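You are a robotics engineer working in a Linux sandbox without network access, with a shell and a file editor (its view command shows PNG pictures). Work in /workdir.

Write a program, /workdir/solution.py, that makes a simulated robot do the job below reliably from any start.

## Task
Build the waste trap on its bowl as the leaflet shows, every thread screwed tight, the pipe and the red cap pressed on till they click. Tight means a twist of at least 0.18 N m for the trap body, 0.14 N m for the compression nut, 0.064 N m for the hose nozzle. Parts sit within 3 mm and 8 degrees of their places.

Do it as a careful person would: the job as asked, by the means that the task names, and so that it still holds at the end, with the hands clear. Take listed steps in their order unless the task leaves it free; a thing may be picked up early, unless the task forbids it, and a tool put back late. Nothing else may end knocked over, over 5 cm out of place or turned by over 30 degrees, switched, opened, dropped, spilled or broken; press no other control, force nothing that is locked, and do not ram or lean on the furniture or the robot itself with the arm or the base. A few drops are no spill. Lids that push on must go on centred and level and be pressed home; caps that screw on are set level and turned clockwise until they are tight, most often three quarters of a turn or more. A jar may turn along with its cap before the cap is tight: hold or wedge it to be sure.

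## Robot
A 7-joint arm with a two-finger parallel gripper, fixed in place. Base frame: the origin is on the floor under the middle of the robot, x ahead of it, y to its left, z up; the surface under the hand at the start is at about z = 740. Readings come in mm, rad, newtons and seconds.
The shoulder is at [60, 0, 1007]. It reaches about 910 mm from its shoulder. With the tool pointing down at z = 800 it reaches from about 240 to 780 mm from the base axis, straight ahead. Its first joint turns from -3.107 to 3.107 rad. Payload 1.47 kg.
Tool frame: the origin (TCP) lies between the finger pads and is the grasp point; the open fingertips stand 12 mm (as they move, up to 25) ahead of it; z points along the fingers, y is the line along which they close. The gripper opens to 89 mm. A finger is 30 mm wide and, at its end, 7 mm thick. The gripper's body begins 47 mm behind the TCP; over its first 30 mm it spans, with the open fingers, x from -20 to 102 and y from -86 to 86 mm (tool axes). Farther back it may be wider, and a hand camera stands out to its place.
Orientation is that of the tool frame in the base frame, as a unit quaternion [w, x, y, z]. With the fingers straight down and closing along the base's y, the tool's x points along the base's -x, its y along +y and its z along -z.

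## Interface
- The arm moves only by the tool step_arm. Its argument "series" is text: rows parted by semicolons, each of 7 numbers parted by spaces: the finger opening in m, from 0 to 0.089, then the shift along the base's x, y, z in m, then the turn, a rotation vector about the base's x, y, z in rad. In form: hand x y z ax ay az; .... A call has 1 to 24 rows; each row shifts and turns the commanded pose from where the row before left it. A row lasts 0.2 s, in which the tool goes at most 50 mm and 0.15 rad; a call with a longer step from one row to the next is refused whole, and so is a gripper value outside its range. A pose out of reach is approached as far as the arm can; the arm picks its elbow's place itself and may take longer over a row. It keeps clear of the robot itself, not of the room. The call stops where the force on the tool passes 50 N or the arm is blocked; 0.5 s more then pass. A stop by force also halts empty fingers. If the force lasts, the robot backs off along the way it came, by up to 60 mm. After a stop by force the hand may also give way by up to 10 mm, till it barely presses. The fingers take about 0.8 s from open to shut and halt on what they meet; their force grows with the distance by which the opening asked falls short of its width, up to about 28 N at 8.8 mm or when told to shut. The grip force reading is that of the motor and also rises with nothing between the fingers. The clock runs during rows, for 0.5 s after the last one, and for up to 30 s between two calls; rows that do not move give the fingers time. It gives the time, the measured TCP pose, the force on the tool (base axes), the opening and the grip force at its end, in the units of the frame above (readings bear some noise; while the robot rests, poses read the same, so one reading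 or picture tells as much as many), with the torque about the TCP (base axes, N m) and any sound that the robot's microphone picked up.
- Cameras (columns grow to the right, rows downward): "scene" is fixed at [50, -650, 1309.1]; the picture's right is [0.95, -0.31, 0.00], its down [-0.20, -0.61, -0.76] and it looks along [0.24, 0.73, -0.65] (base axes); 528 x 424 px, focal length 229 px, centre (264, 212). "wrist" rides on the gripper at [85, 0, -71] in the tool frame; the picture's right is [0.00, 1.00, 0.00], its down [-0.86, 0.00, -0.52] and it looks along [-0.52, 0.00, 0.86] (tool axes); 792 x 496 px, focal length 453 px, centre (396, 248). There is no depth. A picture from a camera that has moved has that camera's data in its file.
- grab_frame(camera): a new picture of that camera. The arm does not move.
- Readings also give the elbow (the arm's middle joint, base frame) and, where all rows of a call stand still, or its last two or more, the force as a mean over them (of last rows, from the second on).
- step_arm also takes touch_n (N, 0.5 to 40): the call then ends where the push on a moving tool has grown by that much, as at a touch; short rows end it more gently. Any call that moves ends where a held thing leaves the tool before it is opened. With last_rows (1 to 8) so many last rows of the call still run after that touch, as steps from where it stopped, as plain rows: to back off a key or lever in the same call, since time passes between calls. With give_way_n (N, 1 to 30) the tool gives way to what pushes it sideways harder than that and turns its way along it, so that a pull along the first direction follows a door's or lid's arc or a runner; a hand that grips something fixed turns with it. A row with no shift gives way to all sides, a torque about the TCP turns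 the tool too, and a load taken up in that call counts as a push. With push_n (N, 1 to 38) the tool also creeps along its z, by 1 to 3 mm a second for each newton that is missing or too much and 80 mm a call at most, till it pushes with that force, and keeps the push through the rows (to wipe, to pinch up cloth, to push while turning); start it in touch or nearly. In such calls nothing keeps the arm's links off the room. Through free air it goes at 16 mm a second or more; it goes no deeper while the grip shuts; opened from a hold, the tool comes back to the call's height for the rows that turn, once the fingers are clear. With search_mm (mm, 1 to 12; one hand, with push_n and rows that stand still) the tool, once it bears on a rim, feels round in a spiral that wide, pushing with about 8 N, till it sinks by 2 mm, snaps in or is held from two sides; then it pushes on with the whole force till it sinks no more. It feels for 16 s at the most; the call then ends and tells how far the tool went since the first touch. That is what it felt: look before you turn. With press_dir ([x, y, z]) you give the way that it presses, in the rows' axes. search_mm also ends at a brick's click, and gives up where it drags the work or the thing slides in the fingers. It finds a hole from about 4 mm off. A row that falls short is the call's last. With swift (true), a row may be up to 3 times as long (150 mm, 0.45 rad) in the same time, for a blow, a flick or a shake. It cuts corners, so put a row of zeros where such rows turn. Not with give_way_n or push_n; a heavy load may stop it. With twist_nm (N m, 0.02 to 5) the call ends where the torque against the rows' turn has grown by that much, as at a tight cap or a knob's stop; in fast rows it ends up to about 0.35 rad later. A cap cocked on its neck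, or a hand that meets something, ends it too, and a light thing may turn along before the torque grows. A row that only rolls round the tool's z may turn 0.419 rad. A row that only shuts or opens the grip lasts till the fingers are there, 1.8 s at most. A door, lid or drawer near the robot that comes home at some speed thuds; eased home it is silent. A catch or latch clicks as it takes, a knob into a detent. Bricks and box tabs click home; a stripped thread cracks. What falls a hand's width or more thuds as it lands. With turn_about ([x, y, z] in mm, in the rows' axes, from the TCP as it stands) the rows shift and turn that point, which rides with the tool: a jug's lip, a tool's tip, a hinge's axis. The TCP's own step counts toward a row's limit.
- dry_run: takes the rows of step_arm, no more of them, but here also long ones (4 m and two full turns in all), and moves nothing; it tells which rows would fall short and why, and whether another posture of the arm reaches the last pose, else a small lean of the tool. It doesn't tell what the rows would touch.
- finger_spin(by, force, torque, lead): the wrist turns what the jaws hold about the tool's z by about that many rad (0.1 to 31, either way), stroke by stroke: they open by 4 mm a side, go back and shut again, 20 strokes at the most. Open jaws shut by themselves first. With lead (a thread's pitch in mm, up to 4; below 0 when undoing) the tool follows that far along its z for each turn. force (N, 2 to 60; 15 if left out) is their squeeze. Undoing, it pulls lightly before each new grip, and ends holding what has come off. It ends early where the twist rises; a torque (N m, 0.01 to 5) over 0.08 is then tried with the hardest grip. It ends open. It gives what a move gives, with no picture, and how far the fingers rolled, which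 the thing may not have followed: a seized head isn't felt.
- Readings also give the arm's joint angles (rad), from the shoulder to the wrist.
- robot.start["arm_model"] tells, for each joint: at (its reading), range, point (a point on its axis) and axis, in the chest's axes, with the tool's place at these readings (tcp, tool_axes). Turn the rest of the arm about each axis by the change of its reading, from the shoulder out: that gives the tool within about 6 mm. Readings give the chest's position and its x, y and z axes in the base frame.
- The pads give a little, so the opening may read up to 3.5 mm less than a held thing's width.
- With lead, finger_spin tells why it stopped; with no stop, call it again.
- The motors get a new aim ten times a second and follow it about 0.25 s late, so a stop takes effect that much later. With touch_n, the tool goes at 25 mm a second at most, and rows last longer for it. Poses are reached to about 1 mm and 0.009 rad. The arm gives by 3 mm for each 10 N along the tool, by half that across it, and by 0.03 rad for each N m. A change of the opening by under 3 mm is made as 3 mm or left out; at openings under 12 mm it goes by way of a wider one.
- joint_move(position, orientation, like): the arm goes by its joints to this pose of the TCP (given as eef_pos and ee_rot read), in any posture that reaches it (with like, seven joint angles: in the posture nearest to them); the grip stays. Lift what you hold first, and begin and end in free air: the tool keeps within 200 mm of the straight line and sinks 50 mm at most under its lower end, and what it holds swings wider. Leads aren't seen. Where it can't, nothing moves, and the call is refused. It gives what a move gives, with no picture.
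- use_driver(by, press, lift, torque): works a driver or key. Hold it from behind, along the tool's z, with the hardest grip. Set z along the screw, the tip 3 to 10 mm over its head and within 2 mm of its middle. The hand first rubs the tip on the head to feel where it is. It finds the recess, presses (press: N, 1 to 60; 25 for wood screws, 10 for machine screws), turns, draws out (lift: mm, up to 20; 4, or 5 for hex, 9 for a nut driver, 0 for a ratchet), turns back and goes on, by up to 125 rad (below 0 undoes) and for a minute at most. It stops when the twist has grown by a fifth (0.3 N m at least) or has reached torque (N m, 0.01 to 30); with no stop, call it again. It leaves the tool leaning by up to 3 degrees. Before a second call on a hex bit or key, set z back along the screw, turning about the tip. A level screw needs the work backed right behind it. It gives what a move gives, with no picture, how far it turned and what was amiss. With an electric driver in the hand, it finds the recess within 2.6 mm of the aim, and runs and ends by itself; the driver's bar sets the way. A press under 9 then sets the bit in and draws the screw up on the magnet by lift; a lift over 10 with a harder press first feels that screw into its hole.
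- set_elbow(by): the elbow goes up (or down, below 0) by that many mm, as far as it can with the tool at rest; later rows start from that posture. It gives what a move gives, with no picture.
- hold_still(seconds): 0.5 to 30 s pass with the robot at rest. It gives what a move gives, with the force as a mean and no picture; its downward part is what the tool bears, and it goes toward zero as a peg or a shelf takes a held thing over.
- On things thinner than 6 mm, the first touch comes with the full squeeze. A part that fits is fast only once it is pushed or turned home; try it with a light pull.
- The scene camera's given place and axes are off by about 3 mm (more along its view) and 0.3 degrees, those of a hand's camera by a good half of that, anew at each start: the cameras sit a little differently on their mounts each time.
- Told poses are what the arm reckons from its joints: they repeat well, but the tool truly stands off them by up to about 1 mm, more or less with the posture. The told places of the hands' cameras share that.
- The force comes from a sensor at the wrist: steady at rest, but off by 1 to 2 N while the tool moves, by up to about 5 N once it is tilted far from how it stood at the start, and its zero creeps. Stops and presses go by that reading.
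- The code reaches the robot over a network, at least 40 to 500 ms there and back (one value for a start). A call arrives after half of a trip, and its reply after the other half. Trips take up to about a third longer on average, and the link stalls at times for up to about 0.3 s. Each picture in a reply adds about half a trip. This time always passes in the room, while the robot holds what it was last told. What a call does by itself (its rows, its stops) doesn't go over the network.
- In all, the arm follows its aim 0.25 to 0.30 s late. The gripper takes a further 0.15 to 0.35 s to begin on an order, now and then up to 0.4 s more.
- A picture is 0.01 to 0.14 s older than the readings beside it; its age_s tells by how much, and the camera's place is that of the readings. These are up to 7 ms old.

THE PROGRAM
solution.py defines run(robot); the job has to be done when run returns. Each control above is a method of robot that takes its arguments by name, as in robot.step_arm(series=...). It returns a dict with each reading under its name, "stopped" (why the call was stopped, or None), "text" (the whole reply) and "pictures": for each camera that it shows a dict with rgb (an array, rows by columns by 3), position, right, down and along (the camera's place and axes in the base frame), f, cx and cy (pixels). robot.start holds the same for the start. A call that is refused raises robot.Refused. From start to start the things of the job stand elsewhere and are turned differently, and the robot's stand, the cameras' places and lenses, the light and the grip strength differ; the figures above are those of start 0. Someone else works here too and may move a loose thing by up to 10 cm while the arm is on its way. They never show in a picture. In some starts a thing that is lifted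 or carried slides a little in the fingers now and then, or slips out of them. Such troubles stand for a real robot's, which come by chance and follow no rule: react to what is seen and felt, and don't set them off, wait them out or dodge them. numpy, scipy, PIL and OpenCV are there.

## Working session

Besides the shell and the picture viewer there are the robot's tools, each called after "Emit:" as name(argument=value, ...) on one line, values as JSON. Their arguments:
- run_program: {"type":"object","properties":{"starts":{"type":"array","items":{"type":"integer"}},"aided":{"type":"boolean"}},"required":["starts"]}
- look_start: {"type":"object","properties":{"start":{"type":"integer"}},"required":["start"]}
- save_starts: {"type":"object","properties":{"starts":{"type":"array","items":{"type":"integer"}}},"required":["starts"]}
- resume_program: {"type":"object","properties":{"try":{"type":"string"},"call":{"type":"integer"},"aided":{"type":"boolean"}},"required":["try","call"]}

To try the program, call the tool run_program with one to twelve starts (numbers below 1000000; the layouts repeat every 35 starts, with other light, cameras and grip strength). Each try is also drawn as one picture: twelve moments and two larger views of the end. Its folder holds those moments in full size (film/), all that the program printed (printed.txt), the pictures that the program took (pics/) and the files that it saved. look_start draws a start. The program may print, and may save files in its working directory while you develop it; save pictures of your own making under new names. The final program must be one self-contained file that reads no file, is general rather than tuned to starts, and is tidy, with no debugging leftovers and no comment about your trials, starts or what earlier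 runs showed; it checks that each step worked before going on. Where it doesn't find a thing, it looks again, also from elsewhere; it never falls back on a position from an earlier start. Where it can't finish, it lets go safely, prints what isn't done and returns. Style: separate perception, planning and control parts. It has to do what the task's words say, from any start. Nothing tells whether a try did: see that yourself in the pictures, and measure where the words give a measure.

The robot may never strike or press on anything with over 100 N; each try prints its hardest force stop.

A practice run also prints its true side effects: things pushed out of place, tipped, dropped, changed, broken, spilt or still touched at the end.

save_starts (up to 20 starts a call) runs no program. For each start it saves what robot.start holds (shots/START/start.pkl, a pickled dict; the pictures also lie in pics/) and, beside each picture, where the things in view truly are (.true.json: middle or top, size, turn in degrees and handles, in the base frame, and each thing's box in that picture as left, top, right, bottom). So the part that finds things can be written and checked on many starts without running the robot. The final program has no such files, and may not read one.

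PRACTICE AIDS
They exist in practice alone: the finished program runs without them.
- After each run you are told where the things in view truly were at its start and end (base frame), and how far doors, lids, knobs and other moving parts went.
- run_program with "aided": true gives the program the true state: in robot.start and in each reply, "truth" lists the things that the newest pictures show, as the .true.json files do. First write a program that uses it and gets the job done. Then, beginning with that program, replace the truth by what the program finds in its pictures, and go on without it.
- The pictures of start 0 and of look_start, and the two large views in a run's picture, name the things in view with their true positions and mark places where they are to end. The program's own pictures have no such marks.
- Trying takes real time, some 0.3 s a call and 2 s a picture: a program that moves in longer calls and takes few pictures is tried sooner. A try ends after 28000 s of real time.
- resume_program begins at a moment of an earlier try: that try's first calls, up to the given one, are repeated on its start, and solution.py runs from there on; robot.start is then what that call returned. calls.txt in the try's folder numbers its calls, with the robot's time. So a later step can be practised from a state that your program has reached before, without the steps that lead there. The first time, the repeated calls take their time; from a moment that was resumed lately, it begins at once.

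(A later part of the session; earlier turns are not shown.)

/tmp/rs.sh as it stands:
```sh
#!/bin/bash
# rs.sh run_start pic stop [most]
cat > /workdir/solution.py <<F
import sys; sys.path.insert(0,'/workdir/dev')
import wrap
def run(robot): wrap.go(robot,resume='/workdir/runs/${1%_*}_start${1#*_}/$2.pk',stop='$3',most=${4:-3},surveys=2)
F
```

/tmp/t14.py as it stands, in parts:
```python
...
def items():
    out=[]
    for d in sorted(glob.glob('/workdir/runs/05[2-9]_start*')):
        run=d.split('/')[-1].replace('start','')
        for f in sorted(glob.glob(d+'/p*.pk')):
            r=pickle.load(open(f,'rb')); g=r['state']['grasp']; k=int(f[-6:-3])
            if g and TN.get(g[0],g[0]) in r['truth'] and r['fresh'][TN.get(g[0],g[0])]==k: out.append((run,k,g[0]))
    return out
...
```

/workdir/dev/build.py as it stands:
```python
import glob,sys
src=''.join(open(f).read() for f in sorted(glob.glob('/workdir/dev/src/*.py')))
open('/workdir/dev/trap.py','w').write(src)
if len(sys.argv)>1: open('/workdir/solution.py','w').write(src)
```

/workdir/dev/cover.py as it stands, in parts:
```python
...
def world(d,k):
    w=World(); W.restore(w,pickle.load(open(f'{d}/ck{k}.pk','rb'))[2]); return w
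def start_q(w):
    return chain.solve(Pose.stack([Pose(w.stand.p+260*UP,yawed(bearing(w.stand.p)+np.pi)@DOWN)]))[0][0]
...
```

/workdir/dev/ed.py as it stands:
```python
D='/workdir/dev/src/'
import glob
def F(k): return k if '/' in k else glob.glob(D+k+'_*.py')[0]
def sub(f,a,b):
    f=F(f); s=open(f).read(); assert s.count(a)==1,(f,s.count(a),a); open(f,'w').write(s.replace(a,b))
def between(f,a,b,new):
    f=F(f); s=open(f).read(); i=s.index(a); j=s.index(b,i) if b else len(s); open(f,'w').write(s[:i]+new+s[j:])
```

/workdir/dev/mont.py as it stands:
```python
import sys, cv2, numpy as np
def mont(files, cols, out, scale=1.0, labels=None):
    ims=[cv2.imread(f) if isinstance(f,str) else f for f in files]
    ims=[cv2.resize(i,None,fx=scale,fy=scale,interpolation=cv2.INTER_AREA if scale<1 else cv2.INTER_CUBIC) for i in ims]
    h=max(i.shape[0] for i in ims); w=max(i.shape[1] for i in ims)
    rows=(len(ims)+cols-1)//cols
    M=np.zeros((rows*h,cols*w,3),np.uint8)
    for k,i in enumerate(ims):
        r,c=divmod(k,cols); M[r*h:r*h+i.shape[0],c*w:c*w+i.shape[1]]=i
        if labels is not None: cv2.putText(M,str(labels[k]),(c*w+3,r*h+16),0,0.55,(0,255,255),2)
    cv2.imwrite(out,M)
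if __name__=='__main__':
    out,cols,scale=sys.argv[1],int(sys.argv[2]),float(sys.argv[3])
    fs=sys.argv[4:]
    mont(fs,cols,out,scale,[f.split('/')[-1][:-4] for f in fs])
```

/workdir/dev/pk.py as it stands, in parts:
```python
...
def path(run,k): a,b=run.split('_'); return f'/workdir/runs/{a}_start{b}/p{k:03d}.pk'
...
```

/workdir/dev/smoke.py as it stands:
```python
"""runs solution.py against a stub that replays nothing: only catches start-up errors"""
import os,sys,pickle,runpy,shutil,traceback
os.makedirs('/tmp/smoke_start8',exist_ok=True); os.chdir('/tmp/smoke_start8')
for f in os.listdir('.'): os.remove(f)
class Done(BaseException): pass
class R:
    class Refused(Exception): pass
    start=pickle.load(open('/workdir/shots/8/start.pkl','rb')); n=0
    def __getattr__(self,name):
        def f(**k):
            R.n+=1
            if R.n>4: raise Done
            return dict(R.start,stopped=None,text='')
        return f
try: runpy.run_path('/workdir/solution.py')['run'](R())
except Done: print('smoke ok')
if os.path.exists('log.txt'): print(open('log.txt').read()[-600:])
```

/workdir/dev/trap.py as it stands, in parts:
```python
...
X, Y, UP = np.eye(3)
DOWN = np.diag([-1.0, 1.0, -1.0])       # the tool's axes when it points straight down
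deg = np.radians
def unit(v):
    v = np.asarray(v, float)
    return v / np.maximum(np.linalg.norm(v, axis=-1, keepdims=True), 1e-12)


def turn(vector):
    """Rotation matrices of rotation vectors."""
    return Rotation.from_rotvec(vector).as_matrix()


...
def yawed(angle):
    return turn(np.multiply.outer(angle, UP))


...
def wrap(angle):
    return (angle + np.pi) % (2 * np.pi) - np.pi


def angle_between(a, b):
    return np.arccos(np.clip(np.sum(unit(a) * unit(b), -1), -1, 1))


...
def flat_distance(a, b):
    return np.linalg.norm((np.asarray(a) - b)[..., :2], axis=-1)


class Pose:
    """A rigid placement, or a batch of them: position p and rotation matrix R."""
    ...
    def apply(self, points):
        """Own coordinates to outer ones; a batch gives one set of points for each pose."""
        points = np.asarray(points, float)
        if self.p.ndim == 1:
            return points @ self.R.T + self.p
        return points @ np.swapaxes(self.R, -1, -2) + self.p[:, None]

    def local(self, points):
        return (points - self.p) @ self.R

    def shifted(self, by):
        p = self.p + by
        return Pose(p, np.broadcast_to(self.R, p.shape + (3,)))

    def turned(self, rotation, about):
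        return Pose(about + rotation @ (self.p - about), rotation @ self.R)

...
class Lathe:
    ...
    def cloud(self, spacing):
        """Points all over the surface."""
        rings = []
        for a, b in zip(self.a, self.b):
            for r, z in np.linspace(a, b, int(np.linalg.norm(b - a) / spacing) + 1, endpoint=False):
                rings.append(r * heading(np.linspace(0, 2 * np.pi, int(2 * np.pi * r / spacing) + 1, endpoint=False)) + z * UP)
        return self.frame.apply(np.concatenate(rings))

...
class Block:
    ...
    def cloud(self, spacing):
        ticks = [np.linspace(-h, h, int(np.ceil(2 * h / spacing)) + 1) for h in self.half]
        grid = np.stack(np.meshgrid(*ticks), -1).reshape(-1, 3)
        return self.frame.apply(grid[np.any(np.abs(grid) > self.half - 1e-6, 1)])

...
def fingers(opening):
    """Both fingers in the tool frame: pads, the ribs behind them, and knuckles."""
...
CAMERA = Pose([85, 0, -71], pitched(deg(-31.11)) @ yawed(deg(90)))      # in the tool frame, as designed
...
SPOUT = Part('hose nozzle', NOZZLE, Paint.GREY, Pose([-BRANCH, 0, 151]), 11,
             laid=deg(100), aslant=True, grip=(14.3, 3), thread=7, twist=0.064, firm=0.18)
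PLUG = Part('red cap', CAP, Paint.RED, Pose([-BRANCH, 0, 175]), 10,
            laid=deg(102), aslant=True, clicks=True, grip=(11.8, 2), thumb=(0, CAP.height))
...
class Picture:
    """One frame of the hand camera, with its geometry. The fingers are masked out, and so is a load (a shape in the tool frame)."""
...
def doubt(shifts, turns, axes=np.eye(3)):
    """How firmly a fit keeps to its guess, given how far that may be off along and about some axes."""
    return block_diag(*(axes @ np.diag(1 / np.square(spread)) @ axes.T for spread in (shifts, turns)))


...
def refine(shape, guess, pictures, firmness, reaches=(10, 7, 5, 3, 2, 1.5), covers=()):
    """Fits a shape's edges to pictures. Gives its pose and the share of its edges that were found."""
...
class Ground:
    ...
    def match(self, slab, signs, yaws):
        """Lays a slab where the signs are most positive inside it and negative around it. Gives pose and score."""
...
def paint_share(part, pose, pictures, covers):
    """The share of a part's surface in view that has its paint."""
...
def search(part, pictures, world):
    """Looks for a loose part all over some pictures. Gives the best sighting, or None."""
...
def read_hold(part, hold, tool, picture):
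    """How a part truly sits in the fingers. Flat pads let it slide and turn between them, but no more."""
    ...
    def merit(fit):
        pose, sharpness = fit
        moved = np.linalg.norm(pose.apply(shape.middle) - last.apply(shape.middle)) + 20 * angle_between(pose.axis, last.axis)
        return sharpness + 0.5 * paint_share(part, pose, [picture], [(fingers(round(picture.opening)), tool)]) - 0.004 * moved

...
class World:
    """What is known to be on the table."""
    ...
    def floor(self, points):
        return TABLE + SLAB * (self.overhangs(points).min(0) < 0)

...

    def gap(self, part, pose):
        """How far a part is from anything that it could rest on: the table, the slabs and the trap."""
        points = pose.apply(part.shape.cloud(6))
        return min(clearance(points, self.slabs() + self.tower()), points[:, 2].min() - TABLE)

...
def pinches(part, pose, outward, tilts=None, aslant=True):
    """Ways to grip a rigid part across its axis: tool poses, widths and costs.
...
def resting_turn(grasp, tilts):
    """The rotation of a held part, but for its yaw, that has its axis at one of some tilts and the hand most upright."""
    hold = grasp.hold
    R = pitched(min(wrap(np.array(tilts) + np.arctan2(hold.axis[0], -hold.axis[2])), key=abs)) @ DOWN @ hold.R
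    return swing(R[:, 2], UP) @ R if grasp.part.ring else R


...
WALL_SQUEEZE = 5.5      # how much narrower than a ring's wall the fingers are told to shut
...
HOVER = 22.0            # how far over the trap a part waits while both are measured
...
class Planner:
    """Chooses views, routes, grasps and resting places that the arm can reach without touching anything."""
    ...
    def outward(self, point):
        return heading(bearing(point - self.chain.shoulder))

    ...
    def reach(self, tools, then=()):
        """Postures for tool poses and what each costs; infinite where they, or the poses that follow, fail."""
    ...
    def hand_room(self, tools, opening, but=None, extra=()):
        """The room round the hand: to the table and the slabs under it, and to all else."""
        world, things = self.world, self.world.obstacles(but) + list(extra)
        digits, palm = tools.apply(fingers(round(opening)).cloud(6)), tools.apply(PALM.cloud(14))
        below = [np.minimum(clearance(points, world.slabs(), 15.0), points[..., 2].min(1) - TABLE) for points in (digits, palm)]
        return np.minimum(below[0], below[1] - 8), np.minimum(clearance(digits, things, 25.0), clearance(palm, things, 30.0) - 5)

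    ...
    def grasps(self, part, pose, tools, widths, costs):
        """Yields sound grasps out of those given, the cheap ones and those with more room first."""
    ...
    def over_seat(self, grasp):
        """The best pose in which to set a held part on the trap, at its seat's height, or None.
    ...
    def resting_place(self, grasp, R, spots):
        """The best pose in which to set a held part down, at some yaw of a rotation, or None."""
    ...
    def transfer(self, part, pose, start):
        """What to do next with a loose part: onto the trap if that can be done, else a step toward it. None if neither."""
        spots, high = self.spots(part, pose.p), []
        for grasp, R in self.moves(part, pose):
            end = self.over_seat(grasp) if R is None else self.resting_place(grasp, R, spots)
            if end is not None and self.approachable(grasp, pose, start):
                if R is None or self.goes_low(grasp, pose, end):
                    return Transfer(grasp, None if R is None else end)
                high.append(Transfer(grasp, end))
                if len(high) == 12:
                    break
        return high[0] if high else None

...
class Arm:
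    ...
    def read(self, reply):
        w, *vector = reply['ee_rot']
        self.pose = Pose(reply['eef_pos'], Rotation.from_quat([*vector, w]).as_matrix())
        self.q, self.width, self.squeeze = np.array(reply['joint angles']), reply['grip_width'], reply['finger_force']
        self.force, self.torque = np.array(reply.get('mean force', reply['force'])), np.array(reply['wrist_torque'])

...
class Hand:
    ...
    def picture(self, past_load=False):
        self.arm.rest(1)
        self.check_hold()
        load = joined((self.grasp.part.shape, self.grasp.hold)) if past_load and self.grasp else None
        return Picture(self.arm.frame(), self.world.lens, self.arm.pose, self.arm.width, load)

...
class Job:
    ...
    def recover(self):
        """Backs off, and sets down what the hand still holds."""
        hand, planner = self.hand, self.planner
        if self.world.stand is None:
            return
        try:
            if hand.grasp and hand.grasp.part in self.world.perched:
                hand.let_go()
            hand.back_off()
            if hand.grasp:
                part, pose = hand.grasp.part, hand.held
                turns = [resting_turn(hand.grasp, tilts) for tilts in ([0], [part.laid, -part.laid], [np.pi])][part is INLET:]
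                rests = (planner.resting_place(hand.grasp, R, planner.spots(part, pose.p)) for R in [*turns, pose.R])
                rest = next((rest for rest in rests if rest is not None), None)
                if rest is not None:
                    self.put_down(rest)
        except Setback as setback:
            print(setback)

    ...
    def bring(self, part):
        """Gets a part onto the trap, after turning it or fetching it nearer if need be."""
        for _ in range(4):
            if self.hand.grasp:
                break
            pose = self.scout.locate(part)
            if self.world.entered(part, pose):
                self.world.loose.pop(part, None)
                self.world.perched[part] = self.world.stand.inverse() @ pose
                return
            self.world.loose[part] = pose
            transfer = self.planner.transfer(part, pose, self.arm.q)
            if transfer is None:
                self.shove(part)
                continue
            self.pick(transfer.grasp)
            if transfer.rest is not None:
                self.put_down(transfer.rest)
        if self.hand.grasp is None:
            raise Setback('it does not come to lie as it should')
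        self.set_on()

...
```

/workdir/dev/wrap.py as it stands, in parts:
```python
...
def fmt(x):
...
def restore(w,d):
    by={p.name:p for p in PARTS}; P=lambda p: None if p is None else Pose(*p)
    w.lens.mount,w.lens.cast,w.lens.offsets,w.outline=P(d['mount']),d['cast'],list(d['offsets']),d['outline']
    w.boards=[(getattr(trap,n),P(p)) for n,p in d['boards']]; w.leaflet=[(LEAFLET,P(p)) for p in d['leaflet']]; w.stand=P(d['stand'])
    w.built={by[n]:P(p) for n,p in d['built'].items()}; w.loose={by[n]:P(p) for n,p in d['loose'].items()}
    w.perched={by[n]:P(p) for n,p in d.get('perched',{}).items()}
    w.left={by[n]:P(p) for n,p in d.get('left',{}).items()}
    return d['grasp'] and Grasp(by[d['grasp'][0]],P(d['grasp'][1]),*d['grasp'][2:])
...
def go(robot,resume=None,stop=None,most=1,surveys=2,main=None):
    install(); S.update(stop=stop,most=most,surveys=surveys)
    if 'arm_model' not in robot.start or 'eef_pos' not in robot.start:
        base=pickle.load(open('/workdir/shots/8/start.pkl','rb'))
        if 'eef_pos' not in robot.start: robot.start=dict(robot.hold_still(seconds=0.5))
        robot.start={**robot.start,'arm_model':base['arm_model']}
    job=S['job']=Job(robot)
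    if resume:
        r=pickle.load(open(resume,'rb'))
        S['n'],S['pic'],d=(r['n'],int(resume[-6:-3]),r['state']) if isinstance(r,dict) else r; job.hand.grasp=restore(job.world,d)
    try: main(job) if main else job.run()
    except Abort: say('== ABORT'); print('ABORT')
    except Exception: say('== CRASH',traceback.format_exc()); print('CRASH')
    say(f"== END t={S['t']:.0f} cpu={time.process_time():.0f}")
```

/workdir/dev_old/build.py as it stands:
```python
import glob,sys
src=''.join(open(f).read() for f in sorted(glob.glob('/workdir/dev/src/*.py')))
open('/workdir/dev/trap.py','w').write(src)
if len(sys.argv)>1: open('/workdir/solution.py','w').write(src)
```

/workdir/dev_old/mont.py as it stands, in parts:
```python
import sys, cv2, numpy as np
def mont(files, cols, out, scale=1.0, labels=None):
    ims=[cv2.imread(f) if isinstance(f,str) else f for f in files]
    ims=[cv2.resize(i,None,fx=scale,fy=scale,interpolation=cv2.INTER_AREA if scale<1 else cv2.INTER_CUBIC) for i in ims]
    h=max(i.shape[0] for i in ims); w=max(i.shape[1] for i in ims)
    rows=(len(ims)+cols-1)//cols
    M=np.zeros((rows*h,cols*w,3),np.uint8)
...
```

```bash
cd /workdir && sed -n 1,40p dev/pk.py | head -40; cat > /tmp/h2.py <<'E'
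import sys,pickle; sys.path.insert(0,'/workdir/dev')
import trap
from trap import *
import wrap as W
def load(f):
    r=pickle.load(open(f,'rb')); w=World(); g=W.restore(w,r['state'])
    fr={k:v for k,v in r.items()}; fr['rgb']=cv2.imdecode(r['png'],1); tool=Pose(*r['tool'])
    return r,w,g,tool,Picture(fr,w.lens,tool,r['w'])
def detail(part, hold, tool, picture):
    shape, last, sideways, by_wall = part.shape, tool @ hold, tool.R[:, 1], part.by_wall(picture.opening)
    along = last.axis if abs(sideways @ last.axis) < 0.7 else tool.axis
    axes = np.column_stack([unit(np.cross(sideways, along)), unit(sideways - along * (sideways @ along)), along])
    firmness = doubt((2.5, 0.25, 2), (0.005, 0.06, 0.1), axes)
    pads = tool.p + 18 * tool.axis
    def parts(fit):
        pose, sharpness = fit
        return sharpness,paint_share(part, pose, [picture], [(fingers(round(picture.opening)), tool)]),np.linalg.norm(pose.apply(shape.middle) - last.apply(shape.middle)),angle_between(pose.axis, last.axis)
    def merit(fit):
        s,p,m,a=parts(fit); return s+0.5*p-0.004*(m+20*a)
    def best_of(guesses):
        return max((refine(shape, guess, [picture], firmness, (10, 7, 5, 3, 2, 1.5)) for guess in guesses), key=merit)
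    near = best_of(last.shifted(axes @ [x, 0, z]) for x, z in ((0, 0), (-3.5, 0), (3.5, 0), (0, -3.5), (0, 3.5)))
    slides = [last.turned(turn(angle * sideways), pads).shifted(tool.R @ [x, 0, z])
              for angle in deg([-24, -12, 0, 12, 24]) for x in (-8, -4, 0, 4, 8) for z in (-4, 0, 4, 8)]
    far = best_of(sorted(slides, key=lambda guess: -refine(shape, guess, [picture], firmness, (5,))[1])[:4])
    return [(merit(x),*parts(x)) for x in (near,far)]
if __name__=='__main__':
  for f in '054_start72/p085 055_start101/p068 055_start97/p084 055_start97/p104 055_start98/p082 056_start131/p116 072_start284/p076 072_start284/p077 072_start290/p027'.split():
    r,w,g,tool,pic=load(f'runs/{f}.pk')
    print(f,g.part.name,W.fmt(g.hold),*['| m%.2f s%.2f p%.2f d%.1f a%.0f'%(*x[:4],np.degrees(x[4])) for x in detail(g.part,g.hold,tool,pic)])
E
python3 /tmp/h2.py;  python3 dev/pk.py 3 0.55 054_72:85 055_101:68 055_97:84 055_98:82 056_131:116 072_290:27
```

```text
import pickle,cv2,numpy as np,sys,glob
sys.path.insert(0,'/workdir/dev')
from mont import mont
def path(run,k): a,b=run.split('_'); return f'/workdir/runs/{a}_start{b}/p{k:03d}.pk'
def raw(run,k): return pickle.load(open(path(run,k),'rb'))
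def img(run,k): return cv2.imdecode(raw(run,k)['png'],1)
def picture(run,k,world=None):
    import trap,wrap as dev
    d=raw(run,k); w=world or trap.World()
    g=None if world else dev.restore(w,d['state'])
    d['rgb']=cv2.imdecode(d['png'],1); p=trap.Picture(d,w.lens,trap.Pose(*d['tool']),d['w']); p.rgb=d['rgb']; p.truth=d['truth']; p.grasp=g
    return p,w
if __name__=='__main__':
    crop=None; args=sys.argv[3:]
    if args[0].startswith('c'): crop=list(map(int,args[0][1:].split(','))); args=args[1:]
    ims=[img(a.split(':')[0],int(a.split(':')[1]))[:,:,::-1] for a in args]
    if crop: ims=[i[crop[1]:crop[3],crop[0]:crop[2]] for i in ims]
    mont([np.ascontiguousarray(i) for i in ims],int(sys.argv[1]),'/workdir/out/m.png',float(sys.argv[2]),args)
054_start72/p085 red cap <[-5.5 -0.1 19.1] t57.9 y-122.8> | m1.02 s0.81 p0.42 d0.4 a0 | m1.02 s0.81 p0.42 d0.4 a0
055_start101/p068 red cap <[-5.  -0.2 19.2] t57.9 y98.6> | m1.05 s0.67 p0.78 d0.9 a1 | m1.05 s0.67 p0.78 d0.9 a1
055_start97/p084 red cap <[-5.3  0.5 18.9] t58.1 y42.1> | m0.93 s0.71 p0.45 d0.7 a0 | m0.93 s0.71 p0.45 d0.7 a0
055_start97/p104 red cap <[-5.4 -0.5 19.5] t58.2 y51.7> | m0.97 s0.75 p0.45 d0.3 a0 | m0.97 s0.75 p0.45 d0.3 a0
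055_start98/p082 red cap <[-5.2 -0.1 19.6] t58.2 y-77.6> | m1.09 s0.80 p0.60 d1.2 a1 | m1.09 s0.80 p0.60 d1.2 a1
056_start131/p116 red cap <[-17.3   0.   25.3] t120.0 y-37.5> | m1.06 s0.80 p0.54 d1.9 a1 | m1.14 s0.85 p0.66 d3.2 a21
072_start284/p076 red cap <[ 5.9 -0.4 26.6] t179.9 y117.0> | m1.01 s0.75 p0.53 d0.2 a1 | m1.01 s0.75 p0.53 d0.2 a1
072_start284/p077 red cap <[ 6.1 -0.3 26.5] t179.3 y117.0> | m0.96 s0.54 p0.84 d1.4 a0 | m1.01 s0.76 p0.63 d4.9 a31
072_start290/p027 trap body <[-64.6  -0.2  45.4] t119.9 y84.3> | m0.56 s0.22 p0.71 d4.9 a1 | m0.83 s0.43 p0.93 d12.5 a10
```

View /workdir/out/m.png

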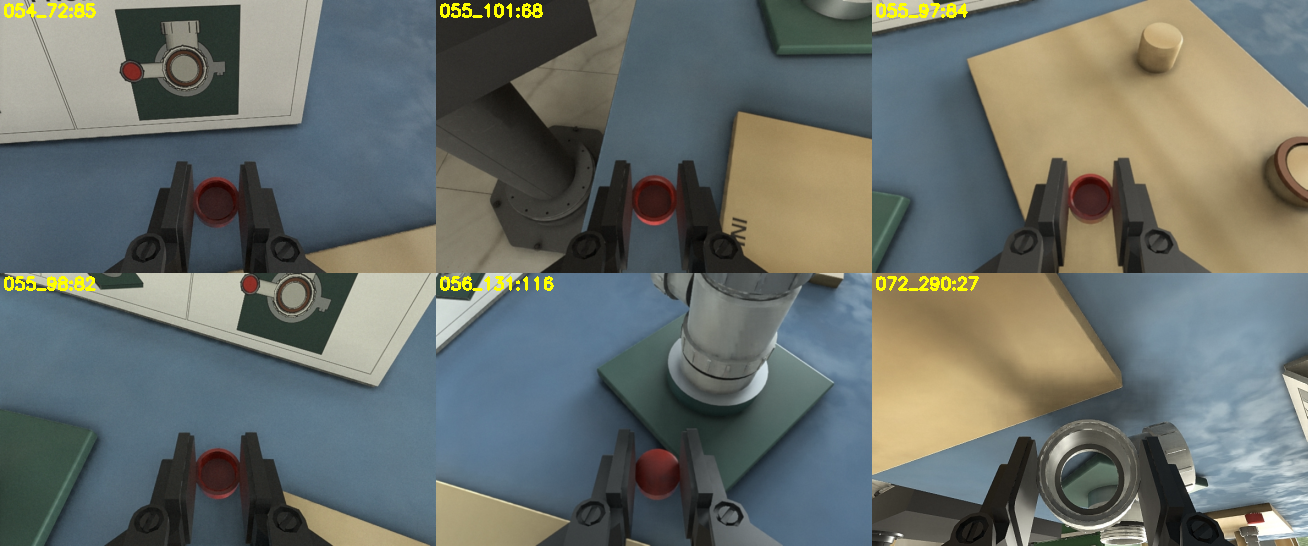

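```bash
cd /workdir && cat > /tmp/n.py <<'E'
import sys,pickle; sys.path.insert(0,'dev')
from cover import *
r=pickle.load(open('runs/072_start283/p106.pk','rb')); w=World(); W.restore(w,r['state']); part=SPOUT
pose=Pose([524.1,313.3,750.8]); w.loose[part]=pose; pl=Planner(chain,w)
seat=w.seat(part); print('stand',W.fmt(w.stand),'seat',W.fmt(seat),'leaf',W.fmt(w.leaflet[0][1]),{p.name:W.fmt(v) for p,v in w.loose.items()})
for aslant in (False,True):
  ways=pinches(part,pose,pl.outward(pose.p),None,aslant); gs=list(itertools.islice(pl.grasps(part,pose,*ways),40)); print(len(ways[0]),len(gs),sum(pl.over_seat(g) is not None for g in gs))
  for g in gs[:2]:
    yaws=deg(np.arange(-180,180,15)); poses=seat@Pose(np.zeros((len(yaws),3)),yawed(yaws)); tools=g.tool(poses)
    print(W.fmt(g),CAMERA.local(g.hold.apply(-(HOVER+10)*UP)),pl.over_seat(g) is not None)
    print(' reach',pl.reach(tools.shifted((part.mouth+HOVER)*UP),[tools])[1].round(1))
    print(' room',pl.hand_room(tools,g.opening,part)[1].round(1))
E
python3 /tmp/n.py
```

```text
stand <[374.2 471.9 737. ] t0.0 y124.6> seat <[413.  418.5 888. ] t0.0 y126.0> leaf <[594.4 710.8 740. ] t0.0 y-43.3> {'red cap': '<[532.1 188.  752. ] t0.0 y22.4>', 'flat washer': '<[606.3 219.3 765.7] t0.0 y-2.4>', 'hose nozzle': '<[524.1 313.3 750.8] t0.0 y0.0>'}
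120 0 0
696 0 0
```

```bash
cd /workdir && for d in runs/0{54,55,66,72}_start*; do python3 - $d <<'E'
import sys,re
L=open(sys.argv[1]+'/log.txt').read().split('\n'); part=None; out={}
for l in L:
    m=re.match(r'== ======== (.*) call',l)
    if m: part=m.group(1)
    m=re.match(r'== find_loose -> <\[(.*?)\] t(\S+)',l)
    if m: last=m
    if l.startswith('== transfer() ->'):
        r=re.search(r'rest <\[(.*?)\] t(\S+)',l)
        z=float(last.group(1).split()[2])
        out.setdefault(part,[]).append(f"{float(last.group(2)):.0f}"+(f"(z{z:.1f})" if float(last.group(2))<1 else '')+'>'+(f"{float(r.group(2)):.0f}" if r else 'trap' if 'T(' in l else 'none'))
s='; '.join(f'{k}: '+' '.join(v[:7]) for k,v in out.items() if len(v)>3 or any(re.match(r'0\(.*>0$',x) for x in v))
if s: print(sys.argv[1][5:],s)
E
done
```

```text
054_start72 trap body: 0(z751.9)>0 0(z740.4)>trap; compression nut: 0(z752.7)>0 0(z752.5)>0 0(z740.9)>trap
054_start73 trap body: 0(z751.6)>0 0(z740.1)>trap; compression nut: 0(z752.3)>0 0(z740.3)>trap
054_start75 compression nut: 0(z752.8)>0 0(z741.1)>trap
054_start76 sealing ring: 0(z766.0)>trap 70>trap 70>trap 0(z740.1)>trap; trap body: 0(z752.8)>0 0(z741.0)>trap
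054_start81 trap body: 94>90 95>0 0(z740.6)>trap 0(z740.6)>trap
055_start83 compression nut: 0(z753.4)>0 0(z753.2)>trap
055_start85 trap body: 0(z751.9)>0 0(z740.1)>trap
055_start86 trap body: 16>0 0(z740.6)>trap 0(z740.3)>trap 0(z740.5)>trap
055_start97 red cap: 180>102 180>102 180>102 180>102 180>102 180>102 92>0
055_start98 red cap: 180>102 180>102 90>0 0(z751.9)>trap
066_start141 compression nut: 0(z752.9)>0 0(z753.1)>trap
066_start144 trap body: 0(z751.6)>0 0(z739.7)>trap
066_start159 trap body: 0(z752.4)>0 0(z740.4)>trap
066_start163 trap body: 0(z752.9)>0 0(z740.8)>trap 0(z740.8)>trap; compression nut: 0(z753.0)>0 0(z741.0)>trap; red cap: 180>102 180>102 90>0 180>102 89>0 180>102 180>102
072_start233 trap body: 0(z751.4)>0 0(z739.5)>trap; compression nut: 0(z751.7)>0 0(z739.9)>trap; hose nozzle: 0(z751.1)>0 0(z751.1)>0 0(z751.2)>0 0(z751.2)>trap; red cap: 180>102 180>102 89>0 0(z739.3)>trap
072_start281 compression nut: 0(z753.1)>0 0(z753.1)>trap
072_start282 trap body: 0(z753.8)>0 0(z741.3)>trap; compression nut: 0(z753.6)>0 0(z741.5)>trap
072_start283 trap body: 0(z749.9)>0 0(z738.8)>trap 95>90 95>0 0(z738.4)>trap; compression nut: 0(z750.2)>0 0(z739.4)>trap; hose nozzle: 104>100 105>0 0(z738.6)>0 0(z750.8)>0 0(z750.5)>0 0(z750.6)>0 0(z750.6)>0
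072_start284 trap body: 0(z753.3)>0 0(z741.1)>trap
072_start285 compression nut: 0(z751.4)>0 0(z739.8)>trap; hose nozzle: 0(z750.9)>0 0(z751.1)>0 0(z751.4)>trap; flat washer: 0(z764.7)>trap 28>trap 30>trap 29>trap
072_start286 trap body: 0(z752.5)>0 0(z739.9)>trap 0(z740.2)>trap
```

```bash
cd /workdir && cat > /tmp/e.py <<'E'
import sys; sys.path.insert(0,'dev')
from ed import sub
sub('28','''    def gap(self, part, pose):''','''    def unsunk(self, part, pose):
        """A part's pose, raised onto the floor under it if it was seen a little lower than that."""
        points = pose.apply(part.shape.cloud(6))
        foot = points[points[:, 2].argmin()]
        depth = self.floor(foot) - foot[2]
        return pose.shifted(depth * UP) if 0 < depth < 4 else pose

    def gap(self, part, pose):''')
sub('60','''            self.world.loose[part] = pose
            transfer =''','''            self.world.loose[part] = pose = self.world.unsunk(part, pose)
            transfer =''')
sub('40','''        spots, high = self.spots(part, pose.p), []
''','''        spots, high = self.spots(part, pose.p), []
        spots = spots[flat_distance(spots, pose.p) > 30] if pose.tilt < deg(10) else spots
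''')
sub('26','''    pads = tool.p + 18 * tool.axis
''','''    pads = tool.p + 18 * tool.axis
    lever = 100 if part is PLUG else 20     # the squat cap has much the same outline at two tilts, so a turn needs more proof
''')
sub('26',''' + 20 * angle_between(pose.axis, last.axis)''',''' + lever * angle_between(pose.axis, last.axis)''')
sub('60','''                rests = (planner.resting_place(hand.grasp, R, planner.spots(part, pose.p)) for R in [*turns, pose.R])
''','''                turns += [pose.R, DOWN @ hand.grasp.hold.R]
                rests = (planner.resting_place(hand.grasp, R, planner.spots(part, pose.p)) for R in turns)
''')
E
python3 /tmp/e.py && python3 dev/build.py && cat > /tmp/n.py <<'E'
import sys,pickle; sys.path.insert(0,'dev')
from cover import *
sys.path.insert(0,'/tmp'); from h2 import load
r=pickle.load(open('runs/072_start283/p106.pk','rb')); w=World(); W.restore(w,r['state']); part=SPOUT
for z in (749,750.8,751.1,752,753.5):
    pose=w.unsunk(part,Pose([524.1,313.3,z])); w.loose[part]=pose; pl=Planner(chain,w)
    print(z,W.fmt(pose),W.fmt(pl.transfer(part,pose,start_q(w))))
for f in '056_start131/p116 072_start284/p077 072_start290/p027'.split():
    r,w,g,tool,pic=load(f'runs/{f}.pk'); print(W.fmt(g.hold),W.fmt(read_hold(g.part,g.hold,tool,pic)))
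r,w,g,tool,pic=load('runs/072_start284/p079.pk'); pl=Planner(chain,w); pose=tool@g.hold
turns = [resting_turn(g, tilts) for tilts in ([0], [g.part.laid, -g.part.laid], [np.pi])]+[pose.R,DOWN@g.hold.R]
print([W.fmt(pl.resting_place(g,R,pl.spots(g.part,pose.p))) for R in turns])
E
python3 /tmp/n.py
```

```text
749 <[524.1 313.3 752. ] t0.0 y0.0> T(G(w29/43 <[ 0.  0. 27.] t180.0 y34.0>) rest None)
750.8 <[524.1 313.3 752. ] t0.0 y0.0> T(G(w29/43 <[ 0.  0. 27.] t180.0 y34.0>) rest None)
751.1 <[524.1 313.3 752. ] t0.0 y0.0> T(G(w29/43 <[ 0.  0. 27.] t180.0 y34.0>) rest None)
752 <[524.1 313.3 752. ] t0.0 y0.0> T(G(w29/43 <[ 0.  0. 27.] t180.0 y34.0>) rest None)
753.5 <[524.1 313.3 753.5] t0.0 y0.0> T(G(w29/43 <[ 0.  0. 27.] t180.0 y34.0>) rest None)
<[-17.3   0.   25.3] t120.0 y-37.5> <[-15.9   0.1  24. ] t118.7 y-38.3>
<[ 6.1 -0.3 26.5] t179.3 y117.0> <[ 5.2 -0.1 27.4] t179.6 y117.0>
<[-64.6  -0.2  45.4] t119.9 y84.3> <[-52.7  -0.   59.8] t130.4 y82.5>
['None', 'None', 'None', 'None', '<[441.9 295.5 758.5] t34.1 y67.8>']
```

```bash
cd /workdir && grep -E '^==' runs/072_start285/log.txt | sed -n '/======== compression washer/,/======== compression nut/p' | cut -c1-190 | grep -v -E 'carry|hover\(\)' | head -40; grep -E '^==' runs/072_start285/log.txt | sed -n '/======== inlet pipe/,/recover/p' | cut -c1-190
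```

```text
== ======== compression washer call 145 cpu 62
== find_loose(compression washer) #145 t=325
==   search(compression washer [pic27 pic28]) -> S(<[214.9 608.9 765.2] t0.0 y4.4> o0.95 s0.55 m1.62) mid[214.9 608.9 768.7] true@0:[215.0, 609.0, 769.0] t0 y-55.0 z[766.0, 773.0]
== find_loose -> <[214.9 608.9 765.2] t0.0 y4.4> 
== transfer() -> T(G(w9/15 <[ 0.  17.5 27.6] t180.0 y75.0>) rest None) 
== pick(G(w9/15 <[ 0.  17.5 27.6] t180.0 y75.0>)) #155 t=339
==   recheck(compression washer pic29) -> <[214.9 609.  765.7] t0.0 y4.4> mid[214.9 609.  769.2] true@0:[215.0, 609.0, 769.0] t0 y-55.0 z[766.0, 773.0]
==   close_on() -> None 
==   read_hold() -> <[ 1.4 17.9 24.5] t178.6 y75.0> true@0:[217.0, 610.0, 795.0] t2 y-56.0 z[791.0, 800.0]
== set_on() #167 t=359
==     read_hold() -> <[ 1.5 18.4 26.7] t179.6 y75.0> true@0:[500.0, 390.0, 881.0] t1 y-93.0 z[877.0, 885.0]
==     track_stand() -> True <[500.7 391.9 739.1] t0.0 y-168.3>true@0:[501.0, 392.0, 770.0] t0 y-168.0 z[740.0, 801.0]
==   hover -> <[500.7 391.9 855.3] t0.0 y-33.3> 
==   touch_down() -> -0.651 
==     read_hold() -> <[ 1.  18.9 26.6] t178.7 y75.0> true@0:[501.0, 391.0, 885.0] t2 y-93.0 z[880.0, 889.0]
==     track_stand() -> True <[500.9 392.1 739.5] t0.0 y-168.3>true@0:[501.0, 392.0, 770.0] t0 y-168.0 z[740.0, 801.0]
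==   hover -> <[500.9 392.1 855.7] t0.0 y-33.3> 
==   touch_down() -> -1.08 
==     read_hold() -> <[ 0.7 18.7 26.6] t177.2 y75.0> true@0:[501.0, 392.0, 885.0] t2 y-93.0 z[881.0, 890.0]
==     track_stand() -> True <[500.6 392.1 739.1] t0.0 y-168.3>true@0:[501.0, 392.0, 770.0] t0 y-168.0 z[740.0, 801.0]
==   hover -> <[500.6 392.1 855.3] t0.0 y-33.3> 
==   touch_down() -> -0.76 
== set_on SETBACK it does not go on
== recover() #203 t=429
==   put_down(<[328.2 397.8 740. ] t0.0 y-15.0>) #203 t=429
==   put_down SETBACK it has left the fingers
== find_loose(compression washer) #205 t=438
==   search(compression washer [pic34 pic35]) -> S(<[330.9 472.9 747.1] t18.5 y4.8> o0.92 s0.53 m1.35) mid[331.5 471.9 750.4] true@0:[332.0, 472.0, 751.0] t161 y-171.0 z[737.0, 764.0]
==   search(compression washer [pic36 pic37]) -> S(<[331.  472.7 746.6] t19.3 y5.8> o0.94 s0.58 m1.44) mid[331.6 471.7 749.9] true@0:[332.0, 472.0, 751.0] t161 y-171.0 z[737.0, 764.0]
== find_loose -> <[331.  472.7 746.6] t19.3 y5.8> 
== transfer() -> T(G(w9/15 <[ 0.  17.5 25.6] t180.0 y30.0>) rest None) 
== pick(G(w9/15 <[ 0.  17.5 25.6] t180.0 y30.0>)) #226 t=462
==   recheck(compression washer pic38) -> <[331.2 473.  747.4] t19.0 y5.6> mid[331.8 472.  750.7] true@0:[332.0, 472.0, 751.0] t161 y-171.0 z[737.0, 764.0]
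==   close_on() -> None 
==   read_hold() -> <[ 0.7 18.1 21.5] t179.1 y30.0> true@0:[332.0, 472.0, 776.0] t162 y-167.0 z[763.0, 789.0]
== set_on() #236 t=481
==     read_hold() -> <[ 0.4 18.3 21.9] t179.0 y30.0> true@0:[501.0, 391.0, 884.0] t179 y-160.0 z[880.0, 888.0]
==     track_stand() -> True <[500.7 391.7 739.2] t0.0 y-168.3>true@0:[501.0, 392.0, 770.0] t0 y-168.0 z[740.0, 801.0]
==   hover -> <[500.7 391.7 855.4] t0.0 y11.7> 
==   touch_down() -> 0.32 
== ======== inlet pipe call 352 cpu 84
== find_loose(inlet pipe) #352 t=742
==   search(inlet pipe [pic56 pic57]) -> S(<[884.6 190.1 758.2] t84.1 y149.2> o0.96 s0.54 m1.16) mid[840.3 164.4 762.3] true@0:[841.0, 164.0, 764.0] t84 y-31.0 z[731.0, 796.0]
== find_loose -> <[884.6 190.1 758.2] t84.1 y149.2> 
== transfer() -> T(G(w55/69 <[50.4  0.  79.7] t140.0 y-90.9>) rest None) 
== pick(G(w55/69 <[50.4  0.  79.7] t140.0 y-90.9>)) #359 t=755
==   recheck(inlet pipe pic58) -> <[884.4 190.3 758.9] t84.3 y149.2> mid[840.1 164.5 763. ] true@0:[841.0, 164.0, 764.0] t84 y-31.0 z[731.0, 796.0]
==   close_on() -> None 
==   read_hold() -> <[50.8 -0.4 79.7] t138.9 y-90.6> true@0:[841.0, 164.0, 788.0] t84 y-31.0 z[755.0, 821.0]
== set_on() #371 t=779
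==   hover() #371 t=779
==   hover SETBACK the trap is out of reach in this grasp
== set_on SETBACK the trap is out of reach in this grasp
== recover() #371 t=779
```

```bash
cd /workdir && awk '/^#1(7[0-9]|8[0-4]) /' runs/072_start285/log.txt | cut -c1-200; grep -c "does not go on" runs/0{54,55,66,72}_*/log.txt | grep -v ':0'; for d in runs/0{54,55,66,72}_start*; do grep -E '^==' $d/log.txt | awk -v d=$d '/========/{p=$3" "$4} /touch_down/{if(prev ~ /hover ->/) n[p]++} {prev=$0} END{s=""; for(k in n) if(n[k]>1) s=s" "k":"n[k]; if(s!="") print d,s}'; done
```

```text
#171 step_5 {'touch_n': 3.5} p=[489.1 403.6 892.4] tl=4.0 j7=-0.10 F=[ 0.2 -0.1 -0.3] T=[0.02, 0.03, 0.0] w=8.0/4 ff=19.3 
#172 step_13 {'touch_n': 1.5} p=[489.1 403.9 886.4] tl=4.0 j7=-0.10 F=[0.4 0.  0.1] T=[0.04, 0.04, -0.01] w=8.0/4 ff=19.4 ['stopped in row 8: the force on the tool changed by as much as was aske']
#173 step_1  p=[488.3 405.2 887.1] tl=4.1 j7=-0.10 F=[-0.8  1.5  0.3] T=[0.03, 0.04, -0.02] w=21.2/21 ff=0.1 
#174 step_3  p=[489.6 402.2 898.9] tl=4.0 j7=-0.09 F=[ 0.2 -0.1 -0.7] T=[0.02, 0.04, -0.01] w=21.2/21 ff=0.0 
#175 step_1  p=[489.8 403.2 901. ] tl=4.0 j7=-0.09 F=[-0.1 -0.3 -0.7] T=[0.05, 0.0, -0.01] w=21.2/21 ff=0.1 
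#176 step_1  p=[489.7 403.2 900.8] tl=4.0 j7=-0.09 F=[ 0.2 -0.2 -0.7] T=[0.02, 0.05, 0.0] w=8.0/4 ff=22.2 
#177 step_3  p=[490.4 402.  912.8] tl=4.0 j7=-0.09 F=[ 0.1 -0.1 -0.7] T=[0.03, 0.02, -0.01] w=8.0/4 ff=22.5 
#178 step_1  p=[491.1 401.4 925.4] tl=4.0 j7=-0.09 F=[ 0.1 -0.3 -0.8] T=[0.06, 0.02, -0.01] w=8.0/4 ff=22.0 
#179 step_6  p=[491.1 401.7 904.3] tl=4.0 j7=-0.09 F=[ 0.3 -0.3 -0.4] T=[0.05, 0.05, -0.01] w=8.0/4 ff=21.9 
#180 step_6 {'touch_n': 8} p=[487.6 404.8 908.1] tl=0.3 j7=-0.03 F=[ 0.3 -0.2 -0.5] T=[0.04, 0.05, -0.01] w=8.0/4 ff=22.7 
#181 step_1  p=[487.5 404.8 908. ] tl=0.3 j7=-0.03 F=[ 0.3 -0.3 -0.4] T=[0.06, 0.09, -0.01] w=8.0/4 ff=22.4 
#183 step_6 {'touch_n': 3.5} p=[489.8 403.4 892.6] tl=6.0 j7=-0.12 F=[ 0.2 -0.3 -0.5] T=[0.06, 0.04, 0.0] w=8.0/4 ff=22.0 
#184 step_13 {'touch_n': 1.5} p=[490.  403.2 886.8] tl=5.9 j7=-0.12 F=[0.3 0.  0. ] T=[-0.01, 0.05, -0.01] w=8.0/4 ff=21.7 ['stopped in row 9: the force on the tool changed by as much as was aske']
runs/072_start284/log.txt:10
runs/072_start285/log.txt:1
runs/054_start76  sealing ring:2
runs/054_start79  trap body:3
runs/054_start81  trap body:2
runs/066_start158  hose nozzle:2
runs/066_start165  trap body:2
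runs/072_start282  compression washer:2
runs/072_start284  red cap:30
runs/072_start285  compression washer:4
runs/072_start286  trap body:2
```

```bash
cd /workdir && python3 dev/build.py && python3 dev/smoke.py && python3 -c "
import pickle
for f in ('072_start284/p079','072_start283/p106'): print(pickle.load(open('runs/'+f+'.pk','rb'))['n'])" && bash /tmp/rs.sh 072_284 p079 "flat washer" 4 && cat solution.py
```

```text
smoke ok
500
640
import sys; sys.path.insert(0,'/workdir/dev')
import wrap
def run(robot): wrap.go(robot,resume='/workdir/runs/072_start284/p079.pk',stop='flat washer',most=4,surveys=2)
```

Emit:
resume_program(try="072_start284", call=500, aided=true)

```text
start 284: the program ran to its end; ended at 1602 s after 202 calls; force stops 0; side effects: none; picture: runs/073_start284/film.png
truly, at the start (base frame, mm): trap bowl stand middle [270.0, 395.0, 770.0], turned -122.0 degrees; sealing ring middle [94.0, 559.0, 768.0], turned -40.0 degrees; compression washer middle [18.0, 624.0, 769.0], turned -40.0 degrees; flat washer middle [492.0, 164.0, 768.0], turned -44.0 degrees; trap body middle [230.0, 702.0, 787.0], turned -116.0 degrees; compression nut middle [22.0, 746.0, 758.0], turned -62.0 degrees; inlet pipe middle [536.0, 340.0, 771.0], turned 164.0 degrees; hose nozzle middle [570.0, 218.0, 769.0], turned -82.0 degrees; blanking cap middle [338.0, 243.0, 758.0], turned 104.0 degrees
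truly, at the end (base frame, mm): trap bowl stand middle [270.0, 396.0, 770.0], turned -124.0 degrees; trap body middle [281.0, 389.0, 825.0], turned -123.0 degrees; compression nut middle [270.0, 396.0, 858.0], turned 137.0 degrees; inlet pipe middle [284.0, 417.0, 875.0], turned -123.0 degrees; hose nozzle middle [307.0, 451.0, 908.0], turned -37.0 degrees; blanking cap middle [307.0, 451.0, 921.0], turned 157.0 degrees; trap leaflet middle [519.0, 650.0, 873.0], turned -45.0 degrees; inlet parts board middle [497.0, 256.0, 759.0], turned -44.0 degrees; trap parts board middle [101.0, 645.0, 754.0], turned -40.0 degrees
red cap: it has left the fingers
red cap: it has left the fingers
Not done: flat washer.
```

```bash
cd /workdir && grep -E '^==' runs/073_start284/log.txt | cut -c1-190 | grep -v -E 'carry|hover\(\)|track_stand|find_loose ->' | head -60
```

```text
== ======== red cap call 500 cpu 1
== set_on() #500 t=0
== HEARD ['heard: thud'] #501
==   hover SETBACK it has left the fingers
== set_on SETBACK it has left the fingers
== recover() #502 t=1216
== inspect(red cap) #504 t=1220
==   read_on_trap() -> None 
== find_loose(red cap) #511 t=1231
==   search(red cap [pic82 pic83]) -> S(<[453.5 552.5 753.1] t180.0 y-177.7> o0.97 s0.61 m1.69) 
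==   search(red cap [pic84 pic85]) -> S(<[452.2 552.4 753.9] t180.0 y-176.4> o0.92 s0.47 m1.50) 
== transfer() -> T(G(w24/38 <[-5.3  0.  16.3] t8.0 y21.3>) rest <[412.4 461.1 753.6] t102.0 y-101.7>) 
== pick(G(w24/38 <[-5.3  0.  16.3] t8.0 y21.3>)) #528 t=1258
==   recheck(red cap pic86) -> <[451.4 552.3 754.4] t179.5 y-176.4> 
==   close_on() -> None 
==   read_hold() -> <[-5.8 -0.  17.4] t8.2 y21.2> true@0:[452.0, 552.0, 772.0] t180 y-94.0 z[765.0, 778.0]
== put_down(<[412.4 461.1 753.6] t102.0 y-101.7>) #540 t=1283
==   read_hold() -> <[-5.2 -0.2 16.9] t9.3 y21.4> true@0:[418.0, 457.0, 782.0] t102 y43.0 z[765.0, 799.0]
==   touch_down() -> -8.61 
== find_loose(red cap) #550 t=1328
==   search(red cap [pic89 pic90]) -> S(<[404.8 457.9 752.3] t90.7 y-130.0> o0.91 s0.72 m1.35) mid[409.7 453.6 752.2] true@0:[410.0, 453.0, 752.0] t90 y49.0 z[736.0, 768.0]
== transfer() -> T(G(w24/38 <[-11.5   0.   24.2] t110.0 y128.7>) rest <[417.3 457.  740. ] t0.0 y163.1>) 
== pick(G(w24/38 <[-11.5   0.   24.2] t110.0 y128.7>)) #562 t=1347
==   recheck(red cap pic91) -> <[405.7 457.5 752.9] t90.1 y-131.2> mid[410.6 453.2 752.9] true@0:[410.0, 453.0, 752.0] t90 y49.0 z[736.0, 768.0]
==   close_on() -> None 
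==   read_hold() -> <[-12.3   0.   24.7] t110.2 y128.9> true@0:[410.0, 453.0, 777.0] t90 y49.0 z[761.0, 793.0]
== put_down(<[417.3 457.  740. ] t0.0 y163.1>) #572 t=1364
== put_down SETBACK it has left the fingers
== recover() #574 t=1369
== find_loose(red cap) #576 t=1372
==   search(red cap [pic93 pic94]) -> S(<[430.3 393.7 753.6] t180.0 y70.8> o0.91 s0.47 m1.48) mid[430.3 393.7 747.1] true@2:[410.0, 453.0, 777.0] t90 y49.0 z[761.0, 793.0]
==   search(red cap [pic95 pic96]) -> S(<[430.6 393.6 753.7] t180.0 y88.8> o0.94 s0.43 m1.48) mid[430.6 393.6 747.2] true@4:[410.0, 453.0, 777.0] t90 y49.0 z[761.0, 793.0]
== transfer() -> T(G(w24/38 <[-5.5  0.  19. ] t58.0 y74.9>) rest <[443.3 299.6 765.9] t102.0 y-43.9>) 
== pick(G(w24/38 <[-5.5  0.  19. ] t58.0 y74.9>)) #593 t=1397
==   recheck(red cap pic97) -> <[430.6 393.6 754.7] t179.0 y88.8> mid[430.7 393.5 748.2] true@5:[410.0, 453.0, 777.0] t90 y49.0 z[761.0, 793.0]
==   close_on() -> None 
==   read_hold() -> <[-5.8  0.1 19.3] t58.9 y75.2> true@0:[430.0, 394.0, 771.0] t180 y161.0 z[764.0, 777.0]
== put_down(<[443.3 299.6 765.9] t102.0 y-43.9>) #606 t=1420
==   read_hold() -> <[-7.9  0.2 20.4] t57.2 y75.3> true@0:[437.0, 294.0, 793.0] t104 y76.0 z[778.0, 808.0]
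==   touch_down() -> -9.63 
== find_loose(red cap) #615 t=1443
==   search(red cap [pic100 pic101]) -> S(<[447.6 301.8 765. ] t90.9 y-47.2> o0.89 s0.57 m1.31) mid[442.9 297.4 764.9] true@0:[442.0, 297.0, 764.0] t90 y130.0 z[749.0, 779.0]
== transfer() -> T(G(w24/38 <[-0.7 -0.  26.7] t140.0 y80.1>) rest <[438.4 295.5 752. ] t0.0 y-37.2>) 
== pick(G(w24/38 <[-0.7 -0.  26.7] t140.0 y80.1>)) #624 t=1455
==   recheck(red cap pic102) -> <[447.6 301.6 764.7] t91.2 y-49.0> mid[442.8 297.3 764.6] true@0:[442.0, 297.0, 764.0] t90 y130.0 z[749.0, 779.0]
==   close_on() -> None 
==   read_hold() -> <[-0.2  0.4 26.5] t139.8 y80.6> true@0:[442.0, 297.0, 789.0] t89 y134.0 z[774.0, 804.0]
== put_down(<[438.4 295.5 752. ] t0.0 y-37.2>) #636 t=1478
==   read_hold() -> <[-1.1  0.4 26.9] t140.1 y80.4> true@0:[438.0, 295.0, 788.0] t3 y-157.0 z[781.0, 795.0]
==   touch_down() -> -0.825 
== find_loose(red cap) #645 t=1500
==   search(red cap [pic105 pic106]) -> S(<[437.8 295.7 752.3] t0.0 y-1.9> o0.97 s0.67 m1.59) mid[437.8 295.7 758.8] true@0:[438.0, 296.0, 758.0] t0 y-156.0 z[752.0, 765.0]
== transfer() -> T(G(w24/38 <[ 7.5  0.  26.5] t180.0 y115.0>) rest None) 
== pick(G(w24/38 <[ 7.5  0.  26.5] t180.0 y115.0>)) #654 t=1512
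==   recheck(red cap pic107) -> <[437.8 295.9 752.3] t0.0 y-1.9> mid[437.8 295.9 758.8] true@0:[438.0, 296.0, 758.0] t0 y-156.0 z[752.0, 765.0]
==   close_on() -> None 
==   read_hold() -> <[ 7.5 -0.2 25.8] t179.6 y115.0> true@0:[437.0, 296.0, 783.0] t0 y-156.0 z[777.0, 790.0]
== set_on() #664 t=1530
==     read_hold() -> <[ 6.9 -0.3 26.9] t179.5 y115.0> true@0:[307.0, 451.0, 952.0] t0 y158.0 z[946.0, 959.0]
==   hover -> <[306.7 451.9 915.7] t0.0 y-48.5> 
```

```bash
cd /workdir && python3 - <<'E'
s=open('dev/wrap.py').read()
s=s.replace("job.hand.grasp=restore(job.world,d)\n","job.hand.grasp=g=restore(job.world,d)\n        if g: job.arm.opening=g.width-WALL_SQUEEZE if g.part.ring else 0\n")
open('dev/wrap.py','w').write(s)
E
grep -n "job.arm.opening" dev/wrap.py
```

```text
127:        if g: job.arm.opening=g.width-WALL_SQUEEZE if g.part.ring else 0
```

Emit:
resume_program(try="072_start284", call=500, aided=true)

```text
start 284: the program ran to its end; ended at 1412 s after 105 calls; force stops 0; side effects: none; picture: runs/074_start284/film.png
truly, at the start (base frame, mm): trap bowl stand middle [270.0, 395.0, 770.0], turned -122.0 degrees; sealing ring middle [94.0, 559.0, 768.0], turned -40.0 degrees; compression washer middle [18.0, 624.0, 769.0], turned -40.0 degrees; flat washer middle [492.0, 164.0, 768.0], turned -44.0 degrees; trap body middle [230.0, 702.0, 787.0], turned -116.0 degrees; compression nut middle [22.0, 746.0, 758.0], turned -62.0 degrees; inlet pipe middle [536.0, 340.0, 771.0], turned 164.0 degrees; hose nozzle middle [570.0, 218.0, 769.0], turned -82.0 degrees; blanking cap middle [338.0, 243.0, 758.0], turned 104.0 degrees
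truly, at the end (base frame, mm): trap bowl stand middle [270.0, 396.0, 770.0], turned -124.0 degrees; trap body middle [281.0, 389.0, 825.0], turned -123.0 degrees; compression nut middle [270.0, 396.0, 858.0], turned 137.0 degrees; inlet pipe middle [284.0, 417.0, 875.0], turned -123.0 degrees; hose nozzle middle [306.0, 451.0, 908.0], turned -37.0 degrees; blanking cap middle [306.0, 451.0, 921.0], turned -78.0 degrees; trap leaflet middle [519.0, 650.0, 873.0], turned -45.0 degrees; inlet parts board middle [497.0, 256.0, 759.0], turned -44.0 degrees; trap parts board middle [101.0, 645.0, 754.0], turned -40.0 degrees
red cap: it does not go on
Not done: flat washer.
```

```bash
cd /workdir && grep -E '^==' runs/074_start284/log.txt | cut -c1-170 | grep -E 'SETBACK|put_down|transfer|search|HEARD|read_on' | head -30; bash /tmp/rs.sh 072_283 p106 "red cap" 4
```

```text
== set_on SETBACK it does not go on
==   put_down(<[442.2 295.5 758.8] t35.4 y67.9>) #538 t=1269
==   search(red cap [pic84 pic85]) -> S(<[441.6 295.6 752.3] t0.0 y2.3> o0.97 s0.70 m1.61) mid[441.6 295.6 758.8] true@0:[441.0, 296.0, 758.0] t0 y167.0 z[752.0, 765.0]
== transfer() -> T(G(w24/38 <[-6.   0.  26.5] t180.0 y-54.6>) rest None) 
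== HEARD ['heard: snap'] #594
==   read_on_trap() -> S(<[306.7 451.4 915.9] t1.6 y-123.4> o0.66 s0.75 m0.96) mid[306.5 451.5 922.4] true@0:[306.0, 451.0, 921.0] t0 y-78.0 z[915.0, 928.0]
```

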